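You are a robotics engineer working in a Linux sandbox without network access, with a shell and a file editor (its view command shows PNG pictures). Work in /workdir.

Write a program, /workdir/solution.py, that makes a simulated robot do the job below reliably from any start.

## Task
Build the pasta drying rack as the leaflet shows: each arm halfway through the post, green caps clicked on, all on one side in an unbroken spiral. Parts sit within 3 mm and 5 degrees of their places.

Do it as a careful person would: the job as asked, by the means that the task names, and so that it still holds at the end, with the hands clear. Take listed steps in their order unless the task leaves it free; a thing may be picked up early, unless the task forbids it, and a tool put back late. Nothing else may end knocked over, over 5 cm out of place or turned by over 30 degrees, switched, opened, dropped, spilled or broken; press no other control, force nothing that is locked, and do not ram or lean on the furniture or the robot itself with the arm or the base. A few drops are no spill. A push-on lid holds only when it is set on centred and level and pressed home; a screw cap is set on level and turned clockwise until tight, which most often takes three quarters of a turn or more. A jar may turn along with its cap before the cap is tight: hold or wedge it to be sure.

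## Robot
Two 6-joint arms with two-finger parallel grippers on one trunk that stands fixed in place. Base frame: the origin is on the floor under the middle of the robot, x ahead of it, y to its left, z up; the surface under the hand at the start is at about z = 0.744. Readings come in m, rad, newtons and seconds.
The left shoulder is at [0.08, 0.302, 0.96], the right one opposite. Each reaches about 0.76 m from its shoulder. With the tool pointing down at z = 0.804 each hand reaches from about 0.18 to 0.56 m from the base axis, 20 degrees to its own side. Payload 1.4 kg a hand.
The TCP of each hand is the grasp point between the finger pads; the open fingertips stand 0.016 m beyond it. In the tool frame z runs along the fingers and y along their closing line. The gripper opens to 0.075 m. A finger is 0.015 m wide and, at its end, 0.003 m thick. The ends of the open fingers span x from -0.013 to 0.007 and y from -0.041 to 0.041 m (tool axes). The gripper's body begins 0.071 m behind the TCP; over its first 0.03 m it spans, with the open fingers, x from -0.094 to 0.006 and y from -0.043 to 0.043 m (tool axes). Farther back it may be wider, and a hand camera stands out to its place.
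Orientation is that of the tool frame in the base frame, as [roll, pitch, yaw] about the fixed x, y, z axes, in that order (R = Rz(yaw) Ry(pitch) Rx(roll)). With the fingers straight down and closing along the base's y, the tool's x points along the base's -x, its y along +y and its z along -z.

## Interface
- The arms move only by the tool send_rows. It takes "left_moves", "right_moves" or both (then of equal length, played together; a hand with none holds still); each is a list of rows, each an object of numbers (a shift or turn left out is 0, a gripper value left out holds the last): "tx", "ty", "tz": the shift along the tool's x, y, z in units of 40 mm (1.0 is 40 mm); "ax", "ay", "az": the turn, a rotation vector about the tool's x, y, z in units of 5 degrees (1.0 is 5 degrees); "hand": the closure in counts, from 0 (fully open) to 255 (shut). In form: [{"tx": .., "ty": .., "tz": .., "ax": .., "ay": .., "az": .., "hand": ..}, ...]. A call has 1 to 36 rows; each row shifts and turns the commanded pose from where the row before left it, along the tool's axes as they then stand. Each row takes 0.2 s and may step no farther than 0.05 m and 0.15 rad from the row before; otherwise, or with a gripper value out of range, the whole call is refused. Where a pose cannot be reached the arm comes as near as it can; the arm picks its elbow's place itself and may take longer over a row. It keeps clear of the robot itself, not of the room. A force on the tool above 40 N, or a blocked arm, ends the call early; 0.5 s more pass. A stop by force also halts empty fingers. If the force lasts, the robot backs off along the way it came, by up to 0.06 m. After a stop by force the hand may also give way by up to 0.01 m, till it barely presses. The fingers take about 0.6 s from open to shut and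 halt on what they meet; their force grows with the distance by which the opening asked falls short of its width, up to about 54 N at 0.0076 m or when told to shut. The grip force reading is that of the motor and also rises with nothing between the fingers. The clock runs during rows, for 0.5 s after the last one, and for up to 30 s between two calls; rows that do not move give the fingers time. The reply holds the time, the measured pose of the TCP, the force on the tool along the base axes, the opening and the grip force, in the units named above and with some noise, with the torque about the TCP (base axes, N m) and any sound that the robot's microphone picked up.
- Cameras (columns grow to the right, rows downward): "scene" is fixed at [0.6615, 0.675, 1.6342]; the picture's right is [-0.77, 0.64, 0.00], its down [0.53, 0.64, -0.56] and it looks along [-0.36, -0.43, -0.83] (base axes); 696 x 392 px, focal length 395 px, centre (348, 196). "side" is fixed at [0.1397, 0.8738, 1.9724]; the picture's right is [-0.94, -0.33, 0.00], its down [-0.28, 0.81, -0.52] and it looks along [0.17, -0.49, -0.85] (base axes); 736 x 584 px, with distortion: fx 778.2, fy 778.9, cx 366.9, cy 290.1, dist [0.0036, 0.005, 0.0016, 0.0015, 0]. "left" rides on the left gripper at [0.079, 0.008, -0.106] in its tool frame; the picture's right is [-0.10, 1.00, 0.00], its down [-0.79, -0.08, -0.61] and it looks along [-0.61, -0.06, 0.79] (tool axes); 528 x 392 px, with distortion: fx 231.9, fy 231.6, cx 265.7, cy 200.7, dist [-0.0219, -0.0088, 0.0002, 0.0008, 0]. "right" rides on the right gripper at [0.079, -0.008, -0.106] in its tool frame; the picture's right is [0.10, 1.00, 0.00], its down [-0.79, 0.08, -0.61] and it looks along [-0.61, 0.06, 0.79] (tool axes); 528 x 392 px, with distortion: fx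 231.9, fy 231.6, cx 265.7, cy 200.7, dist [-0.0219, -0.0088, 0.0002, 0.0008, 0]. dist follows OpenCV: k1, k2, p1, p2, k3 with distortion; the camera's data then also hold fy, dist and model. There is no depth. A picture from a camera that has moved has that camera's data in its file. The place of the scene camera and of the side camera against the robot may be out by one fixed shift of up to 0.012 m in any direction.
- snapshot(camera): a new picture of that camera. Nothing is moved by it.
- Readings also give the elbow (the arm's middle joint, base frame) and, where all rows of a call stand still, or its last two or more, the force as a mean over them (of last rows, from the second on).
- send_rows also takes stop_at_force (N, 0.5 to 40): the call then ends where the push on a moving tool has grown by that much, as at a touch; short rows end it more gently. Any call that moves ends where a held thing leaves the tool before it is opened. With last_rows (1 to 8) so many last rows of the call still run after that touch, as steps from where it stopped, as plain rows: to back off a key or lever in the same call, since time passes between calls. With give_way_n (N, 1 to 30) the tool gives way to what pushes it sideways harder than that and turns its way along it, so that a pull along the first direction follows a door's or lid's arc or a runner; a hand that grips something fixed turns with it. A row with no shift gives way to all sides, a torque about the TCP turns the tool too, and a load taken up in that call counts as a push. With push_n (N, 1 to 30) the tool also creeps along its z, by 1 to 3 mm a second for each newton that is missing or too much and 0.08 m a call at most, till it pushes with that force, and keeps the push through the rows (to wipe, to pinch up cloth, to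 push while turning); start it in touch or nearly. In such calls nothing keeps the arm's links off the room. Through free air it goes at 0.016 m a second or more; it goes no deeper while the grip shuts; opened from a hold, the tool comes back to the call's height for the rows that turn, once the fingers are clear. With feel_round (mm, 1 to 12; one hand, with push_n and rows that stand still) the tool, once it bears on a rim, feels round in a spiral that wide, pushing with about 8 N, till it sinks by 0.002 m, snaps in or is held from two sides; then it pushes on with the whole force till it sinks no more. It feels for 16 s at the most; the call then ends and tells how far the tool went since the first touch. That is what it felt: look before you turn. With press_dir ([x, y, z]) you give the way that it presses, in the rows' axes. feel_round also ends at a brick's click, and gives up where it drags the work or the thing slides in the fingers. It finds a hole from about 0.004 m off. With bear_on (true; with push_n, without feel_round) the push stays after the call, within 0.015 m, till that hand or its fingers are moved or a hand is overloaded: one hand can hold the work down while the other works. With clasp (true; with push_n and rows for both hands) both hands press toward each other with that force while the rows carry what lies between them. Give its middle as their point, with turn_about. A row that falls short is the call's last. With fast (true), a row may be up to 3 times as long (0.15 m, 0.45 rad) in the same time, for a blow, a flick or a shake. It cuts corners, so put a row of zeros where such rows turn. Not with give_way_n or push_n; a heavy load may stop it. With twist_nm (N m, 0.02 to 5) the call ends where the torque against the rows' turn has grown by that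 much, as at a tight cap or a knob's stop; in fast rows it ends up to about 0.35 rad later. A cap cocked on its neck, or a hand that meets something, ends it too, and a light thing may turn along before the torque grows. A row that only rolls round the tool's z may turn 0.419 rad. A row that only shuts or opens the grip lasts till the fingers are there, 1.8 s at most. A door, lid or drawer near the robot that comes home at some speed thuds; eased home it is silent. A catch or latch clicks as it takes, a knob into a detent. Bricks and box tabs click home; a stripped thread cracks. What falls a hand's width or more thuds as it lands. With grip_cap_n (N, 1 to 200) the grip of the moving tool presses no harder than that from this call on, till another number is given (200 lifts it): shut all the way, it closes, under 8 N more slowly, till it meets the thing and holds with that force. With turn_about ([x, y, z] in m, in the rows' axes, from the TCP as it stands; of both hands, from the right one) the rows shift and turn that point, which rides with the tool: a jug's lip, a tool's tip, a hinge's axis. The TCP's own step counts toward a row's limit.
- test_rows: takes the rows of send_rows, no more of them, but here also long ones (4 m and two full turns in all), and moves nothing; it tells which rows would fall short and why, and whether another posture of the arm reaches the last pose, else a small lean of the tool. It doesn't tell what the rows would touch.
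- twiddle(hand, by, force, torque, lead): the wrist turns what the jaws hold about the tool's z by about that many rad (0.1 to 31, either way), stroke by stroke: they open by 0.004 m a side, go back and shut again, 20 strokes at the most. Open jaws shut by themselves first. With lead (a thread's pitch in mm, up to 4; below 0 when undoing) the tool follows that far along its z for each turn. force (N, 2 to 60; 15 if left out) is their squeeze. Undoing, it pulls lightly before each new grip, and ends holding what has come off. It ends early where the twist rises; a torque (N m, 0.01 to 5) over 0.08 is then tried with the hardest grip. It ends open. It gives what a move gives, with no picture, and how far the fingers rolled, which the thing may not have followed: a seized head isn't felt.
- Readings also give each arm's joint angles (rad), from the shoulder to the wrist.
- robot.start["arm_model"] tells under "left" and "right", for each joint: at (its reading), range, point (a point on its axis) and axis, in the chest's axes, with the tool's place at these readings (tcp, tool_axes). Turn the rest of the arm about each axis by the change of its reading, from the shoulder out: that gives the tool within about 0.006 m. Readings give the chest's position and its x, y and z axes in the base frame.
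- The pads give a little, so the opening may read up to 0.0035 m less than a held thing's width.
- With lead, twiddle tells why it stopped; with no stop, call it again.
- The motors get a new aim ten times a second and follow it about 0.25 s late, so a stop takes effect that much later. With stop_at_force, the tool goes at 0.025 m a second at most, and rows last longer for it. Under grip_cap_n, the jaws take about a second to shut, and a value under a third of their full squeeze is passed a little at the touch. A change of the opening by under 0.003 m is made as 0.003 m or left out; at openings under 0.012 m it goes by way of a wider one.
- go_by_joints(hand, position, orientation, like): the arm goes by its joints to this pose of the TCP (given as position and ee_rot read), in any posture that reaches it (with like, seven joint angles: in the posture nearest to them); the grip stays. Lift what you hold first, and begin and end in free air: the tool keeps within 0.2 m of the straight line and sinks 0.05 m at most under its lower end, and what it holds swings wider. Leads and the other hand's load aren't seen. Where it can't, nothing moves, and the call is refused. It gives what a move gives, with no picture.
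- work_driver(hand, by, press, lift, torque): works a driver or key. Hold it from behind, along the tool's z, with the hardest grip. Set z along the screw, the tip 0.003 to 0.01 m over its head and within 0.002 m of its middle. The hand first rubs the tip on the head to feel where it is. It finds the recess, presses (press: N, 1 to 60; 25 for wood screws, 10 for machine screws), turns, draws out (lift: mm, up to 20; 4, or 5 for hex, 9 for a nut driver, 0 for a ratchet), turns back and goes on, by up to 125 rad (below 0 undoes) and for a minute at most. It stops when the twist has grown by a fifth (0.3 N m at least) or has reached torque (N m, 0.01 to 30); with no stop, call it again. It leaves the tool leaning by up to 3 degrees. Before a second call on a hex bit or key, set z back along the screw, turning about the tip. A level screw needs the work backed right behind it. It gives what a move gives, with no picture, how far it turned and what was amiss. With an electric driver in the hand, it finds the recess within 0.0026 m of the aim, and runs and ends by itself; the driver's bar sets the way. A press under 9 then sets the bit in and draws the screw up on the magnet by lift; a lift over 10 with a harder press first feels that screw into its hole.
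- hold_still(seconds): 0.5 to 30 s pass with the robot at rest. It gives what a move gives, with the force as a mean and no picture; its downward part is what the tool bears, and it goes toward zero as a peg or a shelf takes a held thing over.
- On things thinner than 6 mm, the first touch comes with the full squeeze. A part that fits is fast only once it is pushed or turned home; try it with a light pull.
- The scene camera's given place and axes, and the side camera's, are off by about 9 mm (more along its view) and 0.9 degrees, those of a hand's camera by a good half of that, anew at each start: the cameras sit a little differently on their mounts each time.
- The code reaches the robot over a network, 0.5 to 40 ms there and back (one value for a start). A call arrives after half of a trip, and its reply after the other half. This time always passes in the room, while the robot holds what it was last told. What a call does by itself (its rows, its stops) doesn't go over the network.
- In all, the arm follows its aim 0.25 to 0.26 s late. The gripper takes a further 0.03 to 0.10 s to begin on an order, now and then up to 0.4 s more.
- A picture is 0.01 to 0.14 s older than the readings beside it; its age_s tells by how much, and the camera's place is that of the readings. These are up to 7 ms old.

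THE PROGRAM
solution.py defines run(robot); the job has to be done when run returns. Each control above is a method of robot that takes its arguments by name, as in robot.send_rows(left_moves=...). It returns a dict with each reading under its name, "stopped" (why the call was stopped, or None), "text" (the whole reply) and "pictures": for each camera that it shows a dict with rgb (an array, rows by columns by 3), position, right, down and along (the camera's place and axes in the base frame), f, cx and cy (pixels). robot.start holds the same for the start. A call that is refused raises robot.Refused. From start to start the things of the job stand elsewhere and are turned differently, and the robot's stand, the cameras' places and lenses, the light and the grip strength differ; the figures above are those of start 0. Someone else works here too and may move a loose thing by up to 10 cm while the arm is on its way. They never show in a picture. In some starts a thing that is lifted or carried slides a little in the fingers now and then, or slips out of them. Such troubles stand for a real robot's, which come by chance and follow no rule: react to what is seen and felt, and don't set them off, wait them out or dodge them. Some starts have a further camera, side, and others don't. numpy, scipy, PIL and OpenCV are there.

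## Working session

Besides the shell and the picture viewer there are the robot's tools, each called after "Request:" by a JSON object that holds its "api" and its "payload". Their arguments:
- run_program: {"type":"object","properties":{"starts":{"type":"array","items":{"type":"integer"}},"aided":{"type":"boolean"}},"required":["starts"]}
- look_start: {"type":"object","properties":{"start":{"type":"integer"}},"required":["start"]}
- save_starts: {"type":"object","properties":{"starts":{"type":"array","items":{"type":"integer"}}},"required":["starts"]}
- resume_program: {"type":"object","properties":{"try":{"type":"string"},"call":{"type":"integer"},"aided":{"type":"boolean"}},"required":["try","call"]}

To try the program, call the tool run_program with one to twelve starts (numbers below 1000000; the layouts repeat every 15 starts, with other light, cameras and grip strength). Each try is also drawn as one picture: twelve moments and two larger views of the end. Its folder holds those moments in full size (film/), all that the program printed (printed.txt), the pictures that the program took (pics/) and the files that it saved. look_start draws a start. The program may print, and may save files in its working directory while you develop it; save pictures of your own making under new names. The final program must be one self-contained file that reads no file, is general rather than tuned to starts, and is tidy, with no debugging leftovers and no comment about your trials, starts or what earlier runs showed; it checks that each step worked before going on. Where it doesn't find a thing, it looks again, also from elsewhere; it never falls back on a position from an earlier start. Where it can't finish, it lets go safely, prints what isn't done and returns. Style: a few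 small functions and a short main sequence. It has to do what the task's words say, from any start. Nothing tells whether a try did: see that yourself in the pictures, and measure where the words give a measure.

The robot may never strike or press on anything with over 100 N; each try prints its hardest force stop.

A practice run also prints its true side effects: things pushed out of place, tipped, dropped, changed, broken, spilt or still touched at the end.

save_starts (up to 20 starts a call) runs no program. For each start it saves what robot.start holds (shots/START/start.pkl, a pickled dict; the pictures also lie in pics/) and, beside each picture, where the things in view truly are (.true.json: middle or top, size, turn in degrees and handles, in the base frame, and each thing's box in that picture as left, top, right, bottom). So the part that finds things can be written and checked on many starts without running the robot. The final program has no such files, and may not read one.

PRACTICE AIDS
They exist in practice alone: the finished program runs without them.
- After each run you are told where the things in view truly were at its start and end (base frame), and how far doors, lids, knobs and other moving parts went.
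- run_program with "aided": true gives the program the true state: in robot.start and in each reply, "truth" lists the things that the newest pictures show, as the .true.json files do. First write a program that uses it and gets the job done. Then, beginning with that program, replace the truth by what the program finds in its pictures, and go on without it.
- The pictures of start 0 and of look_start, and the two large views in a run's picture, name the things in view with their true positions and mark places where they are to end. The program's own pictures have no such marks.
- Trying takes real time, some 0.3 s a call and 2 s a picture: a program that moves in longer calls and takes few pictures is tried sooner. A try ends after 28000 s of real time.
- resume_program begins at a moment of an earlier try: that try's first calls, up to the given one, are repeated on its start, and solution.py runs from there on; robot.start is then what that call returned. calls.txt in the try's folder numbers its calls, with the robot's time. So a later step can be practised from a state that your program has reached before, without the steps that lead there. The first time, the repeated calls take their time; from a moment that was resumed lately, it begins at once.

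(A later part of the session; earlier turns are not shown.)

```bash
cd /workdir && cat src/k_arms.py src/m_main.py
```

```text
# ---------------------------------------------------------------- holding arms, turning the rack

HEAD, TAIL = -1, 1
CAP_SEAT = ARM_END - CAP_HALF
TURNING_FORCE, POST_ROCKS = 4.0, 1.3 * DEG


def end_grasps(world, arm, end):
    """Grasps of one end of an arm, with their costs."""
    flip = pose(turn=np.pi * X * (end == TAIL))
    along = CAP_SEAT if end == HEAD or world.on(arm) else ARM_TIP - 12
    top = from_the_top(world[arm] @ flip)
    return [((abs(roll) + 2 * abs(pitch - 55)) * 3e-5, flip @ rod_grasp(-along, pitch, top + roll))
            for pitch in range(25, 101, 15) for roll in range(-105, 106, 15)]


def holding_merit(space, T):
    return space.merit(T, backed(T))


def hold_end(rig, hand, arm, end, grasp=None):
    world, space = rig.world, rig.space(hand, width=OPENING)
    if grasp is None:
        grasp = best_of(end_grasps(world, arm, end), lambda grasp: holding_merit(space, world[arm] @ grasp),
                        "hold " + arm, 0.011)
    name = world.on(arm)[0] if end == TAIL and world.on(arm) else arm
    take_hold(rig, hand, name, inv(world[name]) @ world[arm] @ grasp)


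def off_centre(world, arm):
    """How far an arm has gone beyond the middle of its hole."""
    return offset(world["post"] @ world.frames[arm].seat[1], world[arm])[2]


def slide_arm(rig, hand, camera):
    """Slides the held arm to near the middle of its hole. Friction rocks the post, so it is led a little downhill."""
    world, arm = rig.world, rig.held(hand)
    level = unit(world[arm][:3, 2] * (X + Y))

    def slide(way):
        goal, axis = off_centre(world, arm) + way, unit(level - np.sign(way) * POST_ROCKS * Z)
        middle = (world["post"] @ world.frames[arm].seat[1])[:3, 3]
        motion = pose(middle + goal * axis, np.cross(world[arm][:3, 2], axis)) @ pose(-world[arm][:3, 3])
        rig.glide(hand, motion @ world[hand], speed=0.05, push=TOUCHING)
        rig.check(camera, ["post", arm], 2)
        LOG('  thread', round(goal / MM), offset(world["post"] @ world.frames[arm].seat[1], world[arm]) / spread(1, 1))  # DEV
        return abs(off_centre(world, arm) - goal) < 0.01

    for _ in range(14):
        way = np.clip(-off_centre(world, arm), -0.031, 0.031)
        if abs(way) < 0.006:
            return
        if not slide(way):
            slide(-0.01 * np.sign(way))
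    raise Setback(arm + " is stuck in the post")


def watch(rig, hand, arm):
    """The camera with which to watch a hand slide an arm: that of the other hand, if it can get a view."""
    world, home = rig.world, pose(-off_centre(rig.world, arm) * rig.world[arm][:3, 2]) @ rig.world[hand]
    with contextlib.suppress(NoWay):
        rig.look_from(OTHER[hand], arm, [-0.07 * Z, 0.135 * Z], distances=(0.25, 0.3), pitches=(20, 35, 50),
                      reserved=rig.space(hand).swept(backed(world[hand]), home, backed(home)))
        return OTHER[hand]
    LOG('  best', 'NO VIEW ' + arm, (0, 0))  # DEV
    return hand


def centre_and_let_go(rig, hand, arm, moved):
    """Slides the arm that a hand has hold of to the middle of its hole."""
    world, camera = rig.world, watch(rig, hand, arm)
    rig.check(camera, [arm, "post"], moved)
    world.attach(arm, hand)
    slide_arm(rig, hand, camera)
    for attempt in range(6):
        LOG('  centre', round(off_centre(world, arm) / MM, 1))  # DEV
        if abs(off_centre(world, arm)) < (0.7 + 0.1 * attempt) * MM:
            break
        rig.settle(hand, pose(-off_centre(world, arm) * world[arm][:3, 2]) @ world[hand], world[arm], (4, 4, 0.5))
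        rig.check(camera, [arm, "post"])
    let_go(rig, hand)
    rig.check(camera, [arm, "post"])
    LOG('  centre end', round(off_centre(world, arm) / MM, 1))  # DEV


def centre_arm(rig, arm):
    """Takes a threaded arm by the handiest end and centres it."""
    ways = sorted(itertools.product(HANDS, (HEAD, TAIL)),
                  key=lambda way: norm(apply(rig.world[arm], way[1] * 0.13 * Z) - FOOT[way[0]][:3, 3]))
    for hand, end in ways:
        with contextlib.suppress(NoWay):
            hold_end(rig, hand, arm, end)
            break
    else:
        raise NoWay("no way to hold " + arm)
    centre_and_let_go(rig, hand, arm, moved=1)
    park(rig, *HANDS)


def plan_stroke(rig, turn):
    """The most of a turn that can be done at once: its angle, the arm, the left hand's end and both grasps."""
    world, count = rig.world, int(abs(turn) / (10 * DEG)) + 1
    stages = [move_rack(world.copy(), 0, turn * i / count) for i in range(count + 1)]
    spaces = {hand: [later_space(rig, hand, stage) for stage in stages] for hand in HANDS}

    def share(hand, arm, grasp):
        merits = (holding_merit(space, stage[arm] @ grasp) for space, stage in zip(spaces[hand], stages))
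        return (len(list(itertools.takewhile(lambda merit: merit > 0.01, merits))) - 1) / count

    def start(arm, end):
        return np.sign(turn) * wrap(heading(end * world[arm][:3, 2]) - np.pi / 2)

    strokes, ideal = [], -min(abs(turn) / 2, 40 * DEG)
    for arm, end in sorted(itertools.product(world.on("post"), (HEAD, TAIL)), key=lambda lever: abs(start(*lever) - ideal))[:3]:
        most = min(1, (75 * DEG - start(arm, end)) / abs(turn))
        with contextlib.suppress(NoWay):
            grasps = {hand: best_of(end_grasps(world, arm, end * SIDE[hand]), functools.partial(share, hand, arm),
                                    "turn the rack", most) for hand in HANDS}
            strokes.append((turn * min(most, *(share(hand, arm, grasps[hand]) for hand in HANDS)), arm, end, grasps))
            if strokes[-1][0] == turn:
                break
    if not strokes:
        raise NoWay("no way to turn the rack")
    return max(strokes, key=lambda stroke: abs(stroke[0]))


def swing(rig, turn, force):
    """Both hands, on the ends of an arm, go round the post and push along their way; gives how far they got."""
    world, paths, pushes = rig.world, {}, {}
    before = np.array([apply(world[hand], PINCH / 2) for hand in HANDS])
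    post, rows = world["post"][:3, 3], int(abs(turn) / (3.5 * DEG)) + 2
    for hand, pinch in zip(HANDS, before):
        path = rig.limbs[hand].line([pose(post, turn * (i + 1) / rows * Z) @ pose(-post) @ world[hand] for i in range(rows)])
        paths[hand] = [piece[-1] for piece in np.split(path, rows)]
        pushes[hand] = pinch, force * np.cross(Z, unit((pinch - post) * (X + Y)))
    try:
        rig.follow(paths, pushes)
    finally:
        after = np.array([apply(world[hand], PINCH / 2) for hand in HANDS])
        turned = wrap(heading(after[0] - after[1]) - heading(before[0] - before[1]))
        move_rack(world, np.mean(after - before, axis=0), turned)
    LOG('  swing', round(turn / DEG, 1), round(turned / DEG, 1), np.mean(after - before, axis=0) / MM)  # DEV
    return turned


def turn_rack(rig, k, direction):
    """Turns the rack, with a hand on each end of an arm, until hole k points this way."""
    world = rig.world
    for tolerance in (4, 10, 10, 12, 12):
        turn = wrap(direction - hole_heading(world["post"], k))
        LOG('turn', round(turn / DEG))  # DEV
        if abs(turn) < tolerance * DEG:
            return
        stroke, arm, end, grasps = plan_stroke(rig, turn)
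        park(rig, RIGHT)
        for hand in HANDS:
            hold_end(rig, hand, arm, end * SIDE[hand], grasps[hand])
        slack = 3 * DEG * np.sign(stroke)
        left = stroke + slack
        for force in TURNING_FORCE * np.array([1, 1.3, 1.6]):
            if left / slack > 1:
                left -= swing(rig, left, force * np.sign(stroke))
        swing(rig, -slack, 0)
        let_go(rig, LEFT)
        centre_and_let_go(rig, RIGHT, arm, moved=5)
        park(rig, LEFT)
    raise Setback("the rack did not turn")


def facing(rig, k, window, directions, plan):
    """Makes a plan for work at hole k; the rack is turned first if the hole points badly or there is none."""
    if not rig.threaded:
        return plan()
    if not window[0] < hole_heading(rig.world["post"], k) / DEG < window[1]:
        turn_rack(rig, k, directions[0] * DEG)
    for direction in directions[1:]:
        with contextlib.suppress(NoWay):
            return plan()
        turn_rack(rig, k, direction * DEG)
    return plan()


# ---------------------------------------------------------------- threading arms

TIP = pose(ARM_TIP * MM * Z)
THROUGH = ARM_TIP + POST_RADIUS
PLAY_IN_HOLE = spread((0.4, 0.4, 100), (1, 1, 1000))
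ROLLS = sorted(range(-105, 106, 15), key=abs)
ARM_HOLDS = [(abs(pitch - 65) * 1e-4 + (along + CAP_SEAT) * 2e-4, (along, pitch))
             for along in (-CAP_SEAT, -62) for pitch in range(40, 101, 5)]
MAKESHIFT_HOLDS = (LEFT, 120), (RIGHT, -CAP_SEAT), (RIGHT, -62), (LEFT, 0), (RIGHT, 0), (RIGHT, 120), (LEFT, -CAP_SEAT)
BY_THE_TIP = pose(turn=np.pi * X) @ rod_grasp(-120, 55, 0), rod_grasp(120, 120, 0)
BY_THE_MIDDLE = pose(turn=np.pi * X) @ rod_grasp(0, 80, 0), rod_grasp(0, 90, 0)


def in_hole(k, depth, roll):
    return hole(k) @ pose((depth - THROUGH) * MM * Z, roll * DEG * Z)


def upright_roll(world, arm):
    """The roll in its hole with which the hand that holds an arm is right above it."""
    return -heading((inv(world[arm]) @ world[RIGHT])[:3, 2]) / DEG


def threading_poses(world, arm, k, roll):
    poses = [tool_for(world, RIGHT, arm, world["post"] @ in_hole(k, depth, roll)) for depth in (-25, 70, THROUGH)]
    return poses + [backed(poses[-1])]


def threading_merit(world, room, arm, k, grasp):
    later, head = holding(world, RIGHT, arm, grasp), room.above_ground(apply(world["post"] @ in_hole(k, -25, 0), ARM.points))
    return min(head, max(room.merit(*threading_poses(later, arm, k, roll)) for roll in ROLLS))


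def first_hole(world):
    """The rack cannot be turned until it has an arm, so that goes into the lowest hole that points a handy way."""
    return next((k for k in (0, 1) if hole_heading(world["post"], k) > 33 * DEG), 2)


def first_arm_merit(rig, quarter):
    """How much room the first arm would have, with the post in this quarter of its socket."""
    world = move_rack(rig.world.copy(), np.r_[rig.spot, 0] - rig.world["base"][:3, 3], 0)
    stand_post(world, quarter)
    room = later_space(rig, RIGHT, world)
    return max(threading_merit(world, room, ARMS[0], first_hole(world), rod_grasp(-CAP_SEAT, pitch, 0)) for pitch in (50, 65, 80))


def threading_grasp(rig, arm, k):
    merit = functools.partial(threading_merit, rig.world, later_space(rig, RIGHT, rig.world), arm, k)
    return best_of([(cost / 2, rod_grasp(*hold, 0)) for cost, hold in ARM_HOLDS], merit, "thread " + arm)


def plan_arm(rig, k):
    """The hand, the loose arm and the grasp that suit hole k best; if need be, the grasp is changed later."""
    world, spaces = rig.world, {hand: later_space(rig, hand, rig.world) for hand in HANDS}
    loose = sorted(at_hand(world, [arm for arm in ARMS if arm not in rig.threaded.values()]),
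                   key=lambda arm: (arm in world.on("arm rest"), norm(world[arm][:2, 3] - rig.spot)))
    later_merit = functools.cache(lambda *hold: threading_merit(world, spaces[RIGHT], loose[0], k, rod_grasp(*hold, 0)))

    def grasp(arm, along, pitch):
        low = apply(inv(world["table"]) @ world[arm], along * MM * Z)[2] < 0.014
        return rod_grasp(along, pitch, from_the_top(world[arm]), PINCH * (1.4 if low else 0.5))

    def merit_now(option):
        return 2 * picking_merit(spaces[option[0]], world[option[1]] @ grasp(*option[1:]))

    options = [(cost + 0.001 * i, (RIGHT, arm, *hold)) for i, arm in enumerate(loose) for cost, hold in ARM_HOLDS]
    try:
        option = best_of(options, lambda option: min(merit_now(option), later_merit(*option[2:])), "take an arm", 0.016)
    except NoWay:
        threading_grasp(rig, loose[0], k)
        options = [(0.002 * (i + j) + abs(pitch - 80) * 1e-4, (hand, arm, along, pitch)) for i, arm in enumerate(loose)
                   for j, (hand, along) in enumerate(MAKESHIFT_HOLDS) for pitch in range(40, 141, 10)]
        option = best_of(options, merit_now, "take an arm", 0.016)
    return option[0], option[1], grasp(*option[1:])


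def regrip_arm(rig, arm, k):
    """Passes an arm from hand to hand until the right one holds it as hole k needs."""
    world = rig.world
    for _ in range(4):
        hand = world.frames[arm].parent
        grasp = inv(world[arm]) @ world[hand]
        if hand == RIGHT and threading_merit(world, later_space(rig, RIGHT, world), arm, k, grasp) > 0.003 > grasp[2, 3]:
            return
        if hand == LEFT and grasp[2, 3] > -0.03:
            hand_over(rig, hand, threading_grasp(rig, arm, k))
        else:
            hand_over(rig, hand, *(BY_THE_TIP if grasp[2, 3] < 0.05 else BY_THE_MIDDLE))
    raise NoWay(f"no way to hold {arm} for threading")


def thread_arm(rig, k):
    world, arm, room = rig.world, rig.held(RIGHT), later_space(rig, RIGHT, rig.world)
    roll = best_of([(abs(roll) * 5e-5, upright_roll(world, arm) + roll) for roll in ROLLS],
                   lambda roll: room.merit(*threading_poses(world, arm, k, roll)), "thread " + arm, 0.03)

    def tool(depth):
        return tool_for(world, RIGHT, arm, world["post"] @ in_hole(k, depth, roll))

    park(rig, LEFT)
    bring(rig, RIGHT, world["post"] @ in_hole(k, -25, roll))
    eyes, way = [], rig.space(RIGHT).swept(*threading_poses(world, arm, k, roll))
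    for depth in (-12, -8):
        eyes = [rig.look_from(LEFT, arm, [TIP[:3, 3], 0.8 * TIP[:3, 3]], earlier=eyes, reserved=way)]
        rig.check(LEFT, ["post", arm], 0.2)
        rig.glide(RIGHT, tool(depth))
    feel_in(rig, RIGHT, LEFT, "post", in_hole(k, 0.5, roll) @ TIP, TIP, depth=11, force=0.5)
    rig.glide(RIGHT, tool(28), speed=0.05, push=TOUCHING)
    rig.check(LEFT, ["post", arm], 2)
    if norm(offset(world["post"] @ in_hole(k, 28, roll) @ TIP, world[arm] @ TIP)[:3]) > 0.012:
        raise Setback(arm + " is stuck in the mouth of its hole")
    rig.threaded[k], world.frames[arm].seat = arm, ("post", in_hole(k, THROUGH, roll), PLAY_IN_HOLE)
    slide_arm(rig, RIGHT, LEFT)
    let_go(rig, RIGHT)
    rig.check(LEFT, ["post", arm])
# ---------------------------------------------------------------- the job

def look_around(rig):
    survey(rig, AS_LAID_OUT, least_views=6)
    need(rig.world, AS_LAID_OUT)
    post = inv(rig.world["table"]) @ rig.world["post"]
    rig.world.put("post rest", "table", pose(apply(post, 0.132 * Z) * [1, 1, 0], heading(post[:3, 2]) * Z))
    park(rig, RIGHT)
    rig.spot, rig.doubtful = work_spot(rig), set()


def mount_arm(rig, k):
    LOG('ARM', k, round(hole_heading(rig.world["post"], k) / DEG))  # DEV
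    if k not in rig.threaded:
        if not set(map(rig.held, HANDS)) & set(ARMS):
            least = 60 if k + 1 in rig.threaded else 33
            window, directions = (least, 115), (max(least + 14, 47 + 30 * (k % 3)), 70, 90)
            pick(rig, *facing(rig, k, window, directions, lambda: plan_arm(rig, k)))
        arm, = set(map(rig.held, HANDS)) & set(ARMS)
        regrip_arm(rig, arm, k)
        fetch_far_caps(rig, arm, k)
        thread_arm(rig, k)
    park(rig, LEFT)
    if abs(off_centre(rig.world, rig.threaded[k])) > 0.012:
        centre_arm(rig, rig.threaded[k])


def mount_first_arm(rig):
    mount_arm(rig, min(rig.threaded, default=first_hole(rig.world)))


def measure_arms(rig):
    """Looks the rack over from both sides and places each arm along its hole by the mean of these views."""
    world, readings = rig.world, {arm: [] for arm in ARMS}
    for hand in HANDS:
        for tier in TIERS:
            ends = [apply(hole(k), end * ARM_END * MM * Z) for k in tier for end in (HEAD, TAIL)]
            with contextlib.suppress(NoWay):
                rig.look_from(hand, "post", ends, distances=(0.27, 0.32, 0.37), pitches=(10, 20, 30, 42))
                picture = rig.check(hand, [rig.threaded[k] for k in tier], 2)
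                for arm in ARMS:
                    share, seen = slid_to_fit(world, picture, arm, 5)
                    if share >= 0.5:
                        readings[arm].append((off_centre(seen, arm), seen.doubt(arm)[2] ** -2))
        park(rig, hand)
    for arm in ARMS:
        if not readings[arm]:
            raise Setback(arm + " did not show with its cap")
        values, weights = np.transpose(readings[arm])
        world.relabel(arm, pose((np.average(values, weights=weights) - off_centre(world, arm)) * Z))
    LOG('off', np.array([off_centre(world, rig.threaded[k]) for k in range(6)]) / MM, [len(r) for r in readings.values()])  # DEV


def true_up(rig):
    """Slides back any arm that has crept off centre."""
    for tolerance in (1.4, 1.6, 1.8, 2.0, 2.0):
        measure_arms(rig)
        astray = [arm for arm in ARMS if abs(off_centre(rig.world, arm)) > tolerance * MM]
        if not astray:
            return
        for arm in astray:
            centre_arm(rig, arm)
    raise Setback("not all arms are halfway through")


def free_hands(rig):
    """Draws the hands back from whatever they were at; loose parts stay in them."""
    for hand in HANDS:
        limb, name = rig.limbs[hand], rig.held(hand)
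        if limb.shut and (not name or rig.world.frames[name].seat):
            let_go(rig, hand)
        elif limb.refuge is not None:
            rig.glide(hand, limb.refuge, push=TOUCHING)


def recover(rig, thoroughly):
    """Frees the hands and looks where things are; if thoroughly, it also empties them and tidies up."""
    free_hands(rig)
    if rig.spot is None:
        return
    for hand in filter(rig.held, HANDS if thoroughly else ()):
        with contextlib.suppress(NoWay):
            put_back(rig, hand)
    look_again(rig, least_views=2 * thoroughly)
    gather_caps(rig)
    if thoroughly and rig.world.on("base") and not rig.held(LEFT) and norm(rig.spot - rig.world["base"][:2, 3]) > 0.025:
        slide_rack(rig)
    park(rig, *HANDS)


def persist(rig, step, *args):
    """Does a step; after a setback it looks round and tries again."""
    reason = None
    for attempt in range(TRIES):
        try:
            if reason:
                recover(rig, thoroughly=attempt > 2 or attempt > 1 and isinstance(reason, NoWay))
            return step(rig, *args)
        except (Setback, np.linalg.LinAlgError) as setback:
            LOG('SETBACK', repr(setback), [f.name for f in __import__('traceback').extract_tb(setback.__traceback__)][1:])  # DEV
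            reason = setback
    raise Setback(reason)


TRIES, TIERS = 6, ((0, 1, 2), (3, 4, 5))
STEPS = [(look_around,), (gather_caps,), (mount_post,), (slide_rack,), (mount_first_arm,),
         *((mount_arm, k) for k in (0, 1, 2)), *((mount_cap, k) for k in (2, 1, 0)),
         *((mount_arm, k) for k in (3, 4, 5)), *((mount_cap, k) for k in (5, 4, 3)), (true_up,)]


def clear_hands(rig):
    """Puts back whatever the hands still hold and takes them out of the way, as far as that can be done."""
    with contextlib.suppress(Setback):
        free_hands(rig)
    for hand in HANDS:
        with contextlib.suppress(Setback):
            if rig.held(hand):
                put_back(rig, hand)
        with contextlib.suppress(Setback):
            park(rig, hand)


def run(robot):
    rig, to_do = Rig(robot), list(STEPS)
    try:
        while to_do:
            persist(rig, *to_do[0])
            to_do.pop(0)
        print("The rack is built.")
    except Setback as setback:
        print(f"Gave up: {setback}.")
        print("Not done:", ", ".join(" ".join([*step.__name__.split("_"), *map(str, args)]) for step, *args in to_do))
    clear_hands(rig)
```

```bash
cd /workdir && cat src/l_caps.py src/i_handling.py
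```

```text
# ---------------------------------------------------------------- caps

MOUTH = pose(-CAP_HALF * MM * Z, np.pi * X)
CAP_DEPTH = ARM_TIP + CAP_HALF - CAP_SEAT
PLAY_ON_ARM = spread((0.1, 0.1, 0.3), (0.3, 0.3, 1000))


def on_tip(depth, roll):
    return pose((ARM_TIP + CAP_HALF - depth) * MM * Z, roll * DEG * Z)


def capping_poses(arm_pose, grasp, roll):
    near, home = (arm_pose @ on_tip(depth, roll) @ grasp for depth in (-30, CAP_DEPTH))
    return near, home, backed(home)


def cap_grasps(world, cap, hand=LEFT):
    """Grasps of a loose cap, with their costs; one that is upside down is taken so that it can be tipped over."""
    at, axis = world[cap][:3, 3], world[cap][:3, 2]
    yaw = heading(at - FOOT[hand][:3, 3])
    asides, pitches, lift = (0, -25, 25, -50, 50, -75, 75), (110, 95, 80, 70, 60, 50, 44, 38), 0.001
    if axis[2] < -0.7:
        pitches = 128, 120, 56, 50, 44, 38
    elif axis[2] < 0.7:
        asides, pitches, lift = [wrap(heading(end * axis) - yaw) / DEG for end in (1, -1)], range(40, 131, 10), 0.002
    return [(abs(pitch - 70) * 1e-4 + abs(aside) * 4e-5,
             inv(world[cap]) @ tool_pose(at + lift * Z, yaw + aside * DEG, pitch * DEG) @ pose(-PINCH))
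            for pitch in pitches for aside in asides]


def loose_caps(world):
    return [cap for cap in CAPS if cap in world.on("table")]


def plan_cap(rig, arm):
    """The loose cap, and the grasp, that suit an arm best."""
    world, space = rig.world, later_space(rig, LEFT, rig.world)

    def merit(option):
        cap, grasp = option
        now = 2 * picking_merit(space, world[cap] @ grasp)
        return now > 0 and min(now, max(space.merit(*capping_poses(world[arm], grasp, roll)) for roll in range(0, 360, 15)) + 0.004)

    options = [(cost, (cap, grasp)) for cap in at_hand(world, loose_caps(world)) for cost, grasp in cap_grasps(world, cap)]
    return best_of(options, merit, "take a cap", 0.015)


def squeeze(rig, arm, force):
    """Both hands push toward each other along an arm."""
    tip, along = (rig.world[arm] @ TIP)[:3, 3], rig.world[arm][:3, 2]
    rig.follow({hand: [limb.wanted] * 3 for hand, limb in rig.limbs.items()},
               {hand: (tip, -SIDE[hand] * force * along) for hand in HANDS})


def press_cap(rig, arm):
    """Presses the cap in the left hand onto an arm, which the right hand holds against it, until it clicks."""
    world, cap, room = rig.world, rig.held(LEFT), later_space(rig, LEFT, rig.world)
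    grasp = inv(world[cap]) @ world[LEFT]
    roll = best_roll(room, functools.partial(capping_poses, world[arm], grasp), "put on " + cap)

    def tool(depth):
        return tool_for(world, LEFT, cap, world[arm] @ on_tip(depth, roll))

    rig.travel(LEFT, tool(-30))
    hold_end(rig, RIGHT, arm, HEAD)
    world.attach(arm, RIGHT)
    world.loosen(arm, spread(0.7, (0.4, 0.4, 0)))
    rig.check(LEFT, [cap], 3)
    rig.check(RIGHT, [])
    rig.glide(LEFT, tool(-12))
    CHECKPOINT(rig, f'cap{arm[-1]}_lined')  # DEV
    rig.clicked = False
    feel_in(rig, LEFT, LEFT, arm, on_tip(0, roll) @ MOUTH, MOUTH, depth=10, force=0.5)
    rig.glide(LEFT, tool(CAP_DEPTH), push=TOUCHING)
    before = {hand: world[hand][:3, 3] for hand in HANDS}
    for force in range(6, 43, 6):
        if not rig.clicked and all(norm(world[hand][:3, 3] - before[hand]) < 0.018 for hand in HANDS):
            squeeze(rig, arm, force)
            LOG('  squeeze', force, offset(world[arm], world[cap])[:3] / MM, rig.reply['left_ft_force'], rig.reply['right_ft_force'])  # DEV
    squeeze(rig, arm, 0)
    if not rig.clicked:
        raise Setback(cap + " did not click on")
    world.put(cap, arm, on_tip(CAP_DEPTH, 0))
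    world.seat(cap, arm, on_tip(CAP_DEPTH, 0), PLAY_ON_ARM)
    let_go(rig, LEFT)
    rig.check(LEFT, [cap], 3)
    centre_and_let_go(rig, RIGHT, arm, moved=2)


def mount_cap(rig, k):
    arm = rig.threaded[k]
    if not rig.world.on(arm):
        if not rig.held(LEFT):
            pick(rig, LEFT, *facing(rig, k, (70, 125), (107 if k % 3 else 87, 100), lambda: plan_cap(rig, arm)))
        press_cap(rig, arm)


# ---------------------------------------------------------------- bringing the caps to hand

CAP_PLACE, CAP_REACH = np.array([0.52, 0.36]), 0.65


def handy_ground(rig):
    return (norm(GRID - FOOT[LEFT][:2, 3], axis=2) < CAP_REACH) & ~racks_ground(rig)


def awkward_caps(rig):
    """The caps that are upside down, far out or in the rack's way, nearest first."""
    world, handy = rig.world, handy_ground(rig)
    caps = [cap for cap in loose_caps(world) if world[cap][2, 2] < -0.7 or not handy[cells(world[cap][:3, 3])]]
    return sorted(set(caps) - set(missing(world, caps)), key=lambda cap: norm(world[cap][:3, 3] - FOOT[LEFT][:3, 3]))


def moving_grasp(rig, hand, cap):
    """A grasp with which this hand can take a cap, if there is one."""
    space = later_space(rig, hand, rig.world)
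    with contextlib.suppress(NoWay):
        return best_of(cap_grasps(rig.world, cap, hand), lambda grasp: 2 * picking_merit(space, rig.world[cap] @ grasp),
                       "move " + cap, 0.015)
    return None


def cap_places(rig, hand, tilt):
    """Handy places for the held cap, tilted by so many degrees; the right hand leaves it on the base for the left."""
    world, cap = rig.world, rig.held(hand)
    height = CAP_HALF * abs(np.cos(tilt * DEG)) + CAP_RADIUS * abs(np.sin(tilt * DEG))
    fingers_level = pose(turn=(np.pi / 2 - heading((inv(world[cap]) @ world[hand])[:3, 1])) * Z)
    stance = pose(height * MM * Z, tilt * DEG * Y) @ fingers_level
    if hand == LEFT:
        return bare_places(rig, cap, stance, CAP_PLACE, racks_ground(rig))
    side = max((X, Y, -X, -Y), key=lambda side: side @ world["base"][1, :3])
    return [(0, world["base"] @ pose(0.065 * side) @ T) for T in all_round(stance, 24)]


def set_cap_down(rig, hand):
    """Stands the held cap in a handy place or, if the grasp does not allow that, lays it there."""
    cap = rig.held(hand)
    for tilt in (0, 90, -90, 115, -115):
        with contextlib.suppress(NoWay):
            put_down(rig, hand, cap_places(rig, hand, tilt))
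            break
    else:
        raise NoWay("no way to put down " + cap)
    if tilt:
        rig.world.put(cap, "table", NOWHERE)
        look_again(rig)


def gather_caps(rig):
    """Sets awkward caps down in handy places; those that only the right hand can take go by way of the base."""
    world = rig.world
    for cap in [*world.on(LEFT), *world.on(RIGHT), *awkward_caps(rig)]:
        for hand in (LEFT, RIGHT, LEFT):
            if cap in awkward_caps(rig) and not rig.held(hand) and (grasp := moving_grasp(rig, hand, cap)) is not None:
                pick(rig, hand, cap, grasp)
            if rig.held(hand) in CAPS:
                set_cap_down(rig, hand)


def way_to_go(rig):
    """For each cell, how far a cap has to slide from there, round what is in the way, to handy ground."""
    room = distance_to(footprint(body for name, body in rig.world.bodies("table").items() if name not in CAPS))
    free = (room > 0.014) & (rig.terrain.height < 0.02) & (rig.terrain.inland > 0.02)
    reached, way = handy_ground(rig) & free, 2 * np.maximum(0.032 - room, 0)
    for _ in range(40):
        way += 0.01 * ~reached
        reached = grown(reached, 0.012) & free
    return way


def rake(rig, cap):
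    """Draws a cap nearer with the arm in the left hand, whose head slides on the table and serves as a hook."""
    world, arm, at, way = rig.world, rig.held(LEFT), rig.world[cap][:3, 3], way_to_go(rig)
    whole, sweeping, hand_alone = rig.space(LEFT), rig.space(LEFT, without=CAPS), rig.space(LEFT, without=[arm])

    def beside(slant):
        return pose(at, (heading(at - FOOT[LEFT][:3, 3]) + slant * DEG) * Z)

    def pull(slant, angle, length):
        return beside(slant)[:3, :3] @ [-np.sin(angle * DEG), np.sign(slant) * np.cos(angle * DEG), 0] * length * MM

    def tool(slant, roll, shift):
        laid = pose(turn=-87.5 * DEG * Y) @ pose(0.102 * Z, roll * DEG * Z)
        return tool_for(world, LEFT, arm, pose(shift - pull(slant, 0, ARM_RADIUS + CAP_RADIUS)) @ beside(slant) @ laid)

    @functools.cache
    def starting_merit(slant, roll):
        start = tool(slant, roll, pull(slant, 0, -12) + 0.01 * Z)
        return whole.merit(start, raised(start))

    def merit(option):
        end = raised(tool(*option), 0.01) if starting_merit(*option[:2]) > 0.003 else None
        return end is not None and min(starting_merit(*option[:2]), sweeping.merit(end, raised(end)), hand_alone.merit(end))

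    options = []
    for slant, angle, length in itertools.product([*range(-85, -19, 5), *range(20, 86, 5)], (0, 20, 40, 55), (60, 40, 25)):
        track = way[cells(at + np.linspace(0, pull(slant, angle, length), 6))]
        if track[-1] < track[0] and track.max() < track[0] + 0.015:
            options += [(0.2 * track[-1] + 3e-5 * abs(angle - 15), (slant, roll, pull(slant, angle, length)))
                        for roll in range(0, 360, 10)]
    slant, roll, shift = best_of(options, merit, "rake in " + cap, 0.008)
    LOG('rake', slant, roll, at[:2] // MM, shift[:2] // MM)  # DEV
    rig.travel(LEFT, raised(tool(slant, roll, pull(slant, 0, -12))))
    rig.check(LEFT, [arm, cap], 3, if_in_view=True)
    start, touch, end = (tool(slant, roll, step - 0.002 * Z) for step in (pull(slant, 0, -12), 0, shift))
    rig.glide(LEFT, raised(start, 0.027))
    rig.glide(LEFT, start, touch, end, pose(pull(slant, 20, -8)) @ end, speed=0.025, push=TOUCHING)
    withdraw(rig, LEFT, raised(world[LEFT]))
    MOCK_RAKE(rig, cap, shift)  # DEV
    for name in awkward_caps(rig):
        world.put(name, "table", NOWHERE)
    survey(rig, {name: AS_LAID_OUT[name] for name in loose_caps(world)})
    rig.doubtful -= set(CAPS)


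def rake_any(rig):
    """Makes one stroke at a cap that the left hand cannot take; tells whether there was one to make."""
    for cap in awkward_caps(rig):
        if moving_grasp(rig, LEFT, cap) is None:
            with contextlib.suppress(NoWay):
                rake(rig, cap)
                return True
    return False


def fetch_far_caps(rig, arm, k):
    """The arm that is meant for hole k first serves the left hand as a rake for caps beyond its reach."""
    gather_caps(rig)
    for _ in range(3):
        if any(moving_grasp(rig, LEFT, cap) is None for cap in awkward_caps(rig)):
            hand_over(rig, RIGHT, BY_THE_TIP[0])
            strokes = next(count for count in itertools.count() if count == 12 or not rake_any(rig))
            regrip_arm(rig, arm, k)
            gather_caps(rig)
            if not strokes:
                return
# ---------------------------------------------------------------- taking and letting go

OPENING, POST_OPENING = 0.044, 0.068
OTHER = {LEFT: RIGHT, RIGHT: LEFT}


def opening(name):
    return POST_OPENING if name == "post" else OPENING


def best_of(options, merit, what, enough=0.02):
    """The option with the most merit beyond its cost; options come as (cost, option)."""
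    best, best_value = None, -np.inf
    for cost, option in sorted(options, key=lambda pair: pair[0]):
        if enough - cost <= best_value:
            break
        value = min(merit(option), enough)
        if value > 0.003 and value - cost > best_value:
            best, best_value = option, value - cost
            note = round(value / MM), round(cost / MM)  # DEV
    if best is None:
        raise NoWay("no way to " + what)
    LOG('  best', what, note)  # DEV
    return best


def best_roll(space, poses, what, wished=lambda roll: ROOMY):
    """The roll of a round thing, in degrees, that makes the tool poses which depend on it easiest."""
    rolls = [(-0.004 * leeway(space.limb.angles(poses(roll)[0])), roll) for roll in range(0, 360, 10)]
    return best_of(rolls, lambda roll: (now := space.merit(*poses(roll))) > 0 and min(now, max(wished(roll), 0.006)), what)


def rod_grasp(along, pitch, roll, pinch=PINCH / 2):
    """A tool pose, in a rod's frame, that pinches it so far along it, leaning toward its far end."""
    return pose(along * MM * Z, roll * DEG * Z) @ pose(turn=pitch * DEG * Y) @ pose(-pinch)


def from_the_top(T):
    """The roll, in degrees, with which a grasp comes down on a rod that has this pose."""
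    return heading(-T[2, :2]) / DEG


def holding(world, hand, name, grasp):
    """The world as it would be with this thing in the hand."""
    world = world.copy()
    world.put(name, hand, inv(grasp))
    return world


def tool_for(world, hand, name, wanted):
    """The tool pose that gives the thing in the hand the wanted pose."""
    return wanted @ inv(world[name]) @ world[hand]


def later_space(rig, hand, world, width=OPENING):
    """The room for the open hand, leaving aside its load and the other arm, which will make way."""
    return rig.space(hand, world=world, width=width, without=[*world.parts(hand), *world.bodies(OTHER[hand] + " foot")])


def picking_merit(space, T):
    return space.merit(raised(T, 0.008), backed(T), raised(T))


def take_hold(rig, hand, name, grasp):
    """Shuts the fingers on a thing, looking on the way whether it is still in its place."""
    world, planned = rig.world, rig.world[name] @ grasp
    rig.grip(hand, opening(name))
    for moved in (2, 1):
        rig.travel(hand, backed(world[name] @ grasp))
        rig.check(hand, [name], moved, if_in_view=True)
        if norm(offset(planned, world[name] @ grasp)[:3]) > 0.02:
            raise Setback(name + " has moved")
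        if norm(offset(world[hand], backed(world[name] @ grasp))[:3]) < 0.012:
            break
    rig.glide(hand, backed(world[name] @ grasp, 0.025), speed=0.05)
    rig.check(hand, [name], 0.5, if_in_view=True)
    rig.glide(hand, world[name] @ grasp, speed=0.05)
    rig.settle(hand, world[name] @ grasp, world[name] @ grasp, (2, 1, 1.5))
    if not EMPTY < rig.grip(hand, 0) < (2 * (POST_RADIUS if name == "post" else CAP_RADIUS) + 2) * MM:
        raise Setback(f"the {hand} fingers did not get hold of {name}")


def centre_in_fingers(world, hand, name):
    """Takes in that the pads hold a round thing squarely and midway between them."""
    world.attach(name, hand)
    world.loosen(name, spread((0.7, 2, 0.7), (2, 1, 2)), about=world[hand] @ pose(PINCH))
    held = inv(world[hand]) @ world[name]
    axis = held[:3, 2]
    pinched = held[:3, 3] + axis * ((PINCH - held[:3, 3]) @ axis)
    squared = pose(pinched * [1, 0, 1], np.cross(axis, unit(axis * [1, 0, 1]))) @ pose(-pinched)
    world.constrain(name, hand, world[hand] @ squared @ held, spread((99, 0.3, 99), (0.3, 99, 99)),
                    world[hand] @ pose(pinched, np.arctan2(axis[0], axis[2]) * Y))


def pick(rig, hand, name, grasp):
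    """Takes a thing off the table or its rest."""
    park(rig, OTHER[hand])
    take_hold(rig, hand, name, grasp)
    rig.world.frames[name].seat, rig.taken_from[name] = None, rig.world[name]
    centre_in_fingers(rig.world, hand, name)
    withdraw(rig, hand, raised(rig.world[hand]))


def bring(rig, hand, wanted):
    """Carries the held thing to a pose, and makes up for any slip in the fingers that shows there."""
    world, name = rig.world, rig.held(hand)
    for _ in range(2):
        rig.travel(hand, tool_for(world, hand, name, wanted))
        rig.check(hand, [name], 3.5)
        if norm(offset(world[hand], tool_for(world, hand, name, wanted)) / spread(15, 7)) < 1:
            return


def withdraw(rig, hand, T):
    rig.limbs[hand].refuge = T
    rig.glide(hand, T)


def let_go(rig, hand):
    """Eases any push, opens the fingers and draws them back."""
    world, limb, name = rig.world, rig.limbs[hand], rig.held(hand)
    if limb.push[1].any() or not limb.aim_known:
        rig.glide(hand, world[hand], push=TOUCHING)
    if name:
        rig.release(name)
    rig.grip(hand, POST_OPENING if limb.width > 0.03 else OPENING)
    withdraw(rig, hand, backed(world[hand]))


def feel_in(rig, hand, camera, target, entry, tip, depth, force):
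    """Dabs the held thing at an opening until it goes in; there its frame tip meets the target's frame entry."""
    world, name = rig.world, rig.held(hand)
    for attempt in range(12):
        aside = 0.7 * np.sqrt(max(attempt - 2, 0)) * np.array([np.cos(2.4 * attempt), np.sin(2.4 * attempt), 0])

        def tool(deep, twist=0):
            place = pose((aside + deep * Z) * MM, twist * DEG * Z)
            return tool_for(world, hand, name, world[target] @ entry @ place @ inv(tip))

        rig.limbs[hand].refuge = tool(-25)
        rig.glide(hand, tool(-5))
        rig.check(camera, [name, target], 1.5 if attempt else 0.5)
        if rig.settle(hand, tool(-3), world[target] @ entry, (0.8, 0.8, 2)) > 6:
            break
        before = offset(world[target] @ entry, world[name] @ tip)  # DEV
        rig.glide(hand, tool(3), push=TOUCHING)
        touch = offset(world[target] @ entry, world[name] @ tip)  # DEV
        push = (world[name] @ tip)[:3, 3], force * (world[target] @ entry)[:3, 2]
        rig.glide(hand, tool(3, 3), tool((3 + depth) / 2, -3), tool(depth), push=push)
        blind = offset(world[target] @ entry, world[name] @ tip)  # DEV
        rig.check(camera, [name, target], 3)
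        reached = offset(world[target] @ entry, world[name] @ tip)
        LOG('   dab', before[:3] / MM, touch[:3] / MM, blind[:3] / MM, reached / spread(1, 1))  # DEV
        if reached[2] > 3.5 * MM and norm(reached[:2]) < 6 * MM:
            return
    raise Setback(f"{name} and {target} did not go together")


def meetings(rig, grasps):
    """Tool poses for both hands, with their costs, in which they have these grasps of one rod in front of the chest."""
    def tools(hand, place):
        poses = [place @ pose(turn=roll * DEG * Z) @ grasps[hand] for roll in range(0, 360, 15)]
        return [(-0.006 * slack, T) for T in poses if (slack := leeway(rig.limbs[hand].angles(T))) > 0.1]

    middle = pose(-(grasps[LEFT][2, 3] + grasps[RIGHT][2, 3]) / 2 * Z)
    for x, z, slope in itertools.product((0.38, 0.33), (0.97, 1.05, 1.13), (0, -35, 35, -70, 70)):
        place = pose([x, 0, z], (slope + 90 * np.sign(grasps[RIGHT][2, 3] - grasps[LEFT][2, 3])) * DEG * X) @ middle
        for (left_cost, left), (right_cost, right) in itertools.product(tools(LEFT, place), tools(RIGHT, place)):
            yield 0.01 * (z - x) + 5e-5 * abs(slope) + left_cost + right_cost, {LEFT: left, RIGHT: right}


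def hand_over(rig, giver, *grasps, later_merit=lambda grasp: ROOMY):
    """Passes a rod from one hand to the other, which takes it with one of these grasps, from whichever side suits."""
    world, name, taker = rig.world, rig.held(giver), OTHER[giver]
    held, spaces = inv(world[name]) @ world[giver], {hand: later_space(rig, hand, world, opening(name)) for hand in HANDS}

    def merit(option):
        poses = {hand: (T, backed(T)) for hand, T in option[1].items()}
        left, right = (Group(spaces[hand].swept(*poses[hand])) for hand in HANDS)
        apart = left.gap(right, ROOMY) - 0.015
        return apart > 0 and min(apart, loaded.merit(poses[giver][0]) / 2, *(spaces[hand].merit(*poses[hand]) for hand in HANDS))

    def rolled(roll):
        return pose(turn=roll * DEG * Z) @ grasp

    def taking(roll):
        return world[name] @ rolled(roll), backed(world[name] @ rolled(roll))

    park(rig, taker)
    loaded = rig.space(giver)
    options = [(cost, (grasp, tools)) for grasp in grasps for cost, tools in meetings(rig, {giver: held, taker: grasp})]
    grasp, tools = best_of(options, merit, "hand over " + name, 0.018)
    rig.travel(giver, tools[giver])
    rig.check(giver, [name], 3)
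    roll = best_roll(rig.space(taker, width=opening(name)), taking, "take over " + name, lambda roll: later_merit(rolled(roll)))
    take_hold(rig, taker, name, rolled(roll))
    centre_in_fingers(world, taker, name)
    let_go(rig, giver)
    park(rig, giver)


def bare_places(rig, name, stance, near, barred=False):
    """Poses, with their costs, in which a thing can rest on a bare part of the table near a point."""
    world = rig.world
    busy = grown(footprint(world.bodies("table").values()) | ~rig.terrain.bare, 0.025) | barred
    spots = GRID[::4, ::4][~busy[::4, ::4]]
    places = [(0.03 * norm(spot - near), world["table"] @ pose([*spot, 0], turn * DEG * Z) @ stance)
              for spot in spots[np.argsort(norm(spots - near, axis=1))[:300]] for turn in range(0, 360, 15)]
    return [(cost, T) for cost, T in places if not busy[cells(apply(T, world.frames[name].shape.points))].any()]


def put_down(rig, hand, places):
    """Sets the held thing down in the best of these places."""
    world, limb, name = rig.world, rig.limbs[hand], rig.held(hand)
    space, grasp = rig.space(hand, width=opening(name), without=[name]), inv(world[name]) @ world[hand]
    places = [(cost + 0.002 * np.abs(limb.angles(place @ grasp)[4:]).sum(), place) for cost, place in places]
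    place = best_of(places, lambda place: picking_merit(space, place @ grasp), "put down " + name, 0.007)
    bring(rig, hand, raised(place))
    rig.glide(hand, tool_for(world, hand, name, raised(place, 0.008)))
    rig.glide(hand, tool_for(world, hand, name, raised(place, -0.003)), speed=0.02, push=TOUCHING)
    rests = inv(world["table"]) @ place
    rests[:2, 3] = world[name][:2, 3]
    world.put(name, "table", rests)
    let_go(rig, hand)
    rig.check(hand, [name], 4)


def put_back(rig, hand):
    """Returns the held thing to where it was taken from."""
    place = rig.taken_from[rig.held(hand)]
    park(rig, OTHER[hand])
    rig.doubtful.add(rig.held(hand))
    put_down(rig, hand, [(0, place @ pose(turn=roll * DEG * Z)) for roll in range(0, 360, 15)])
```

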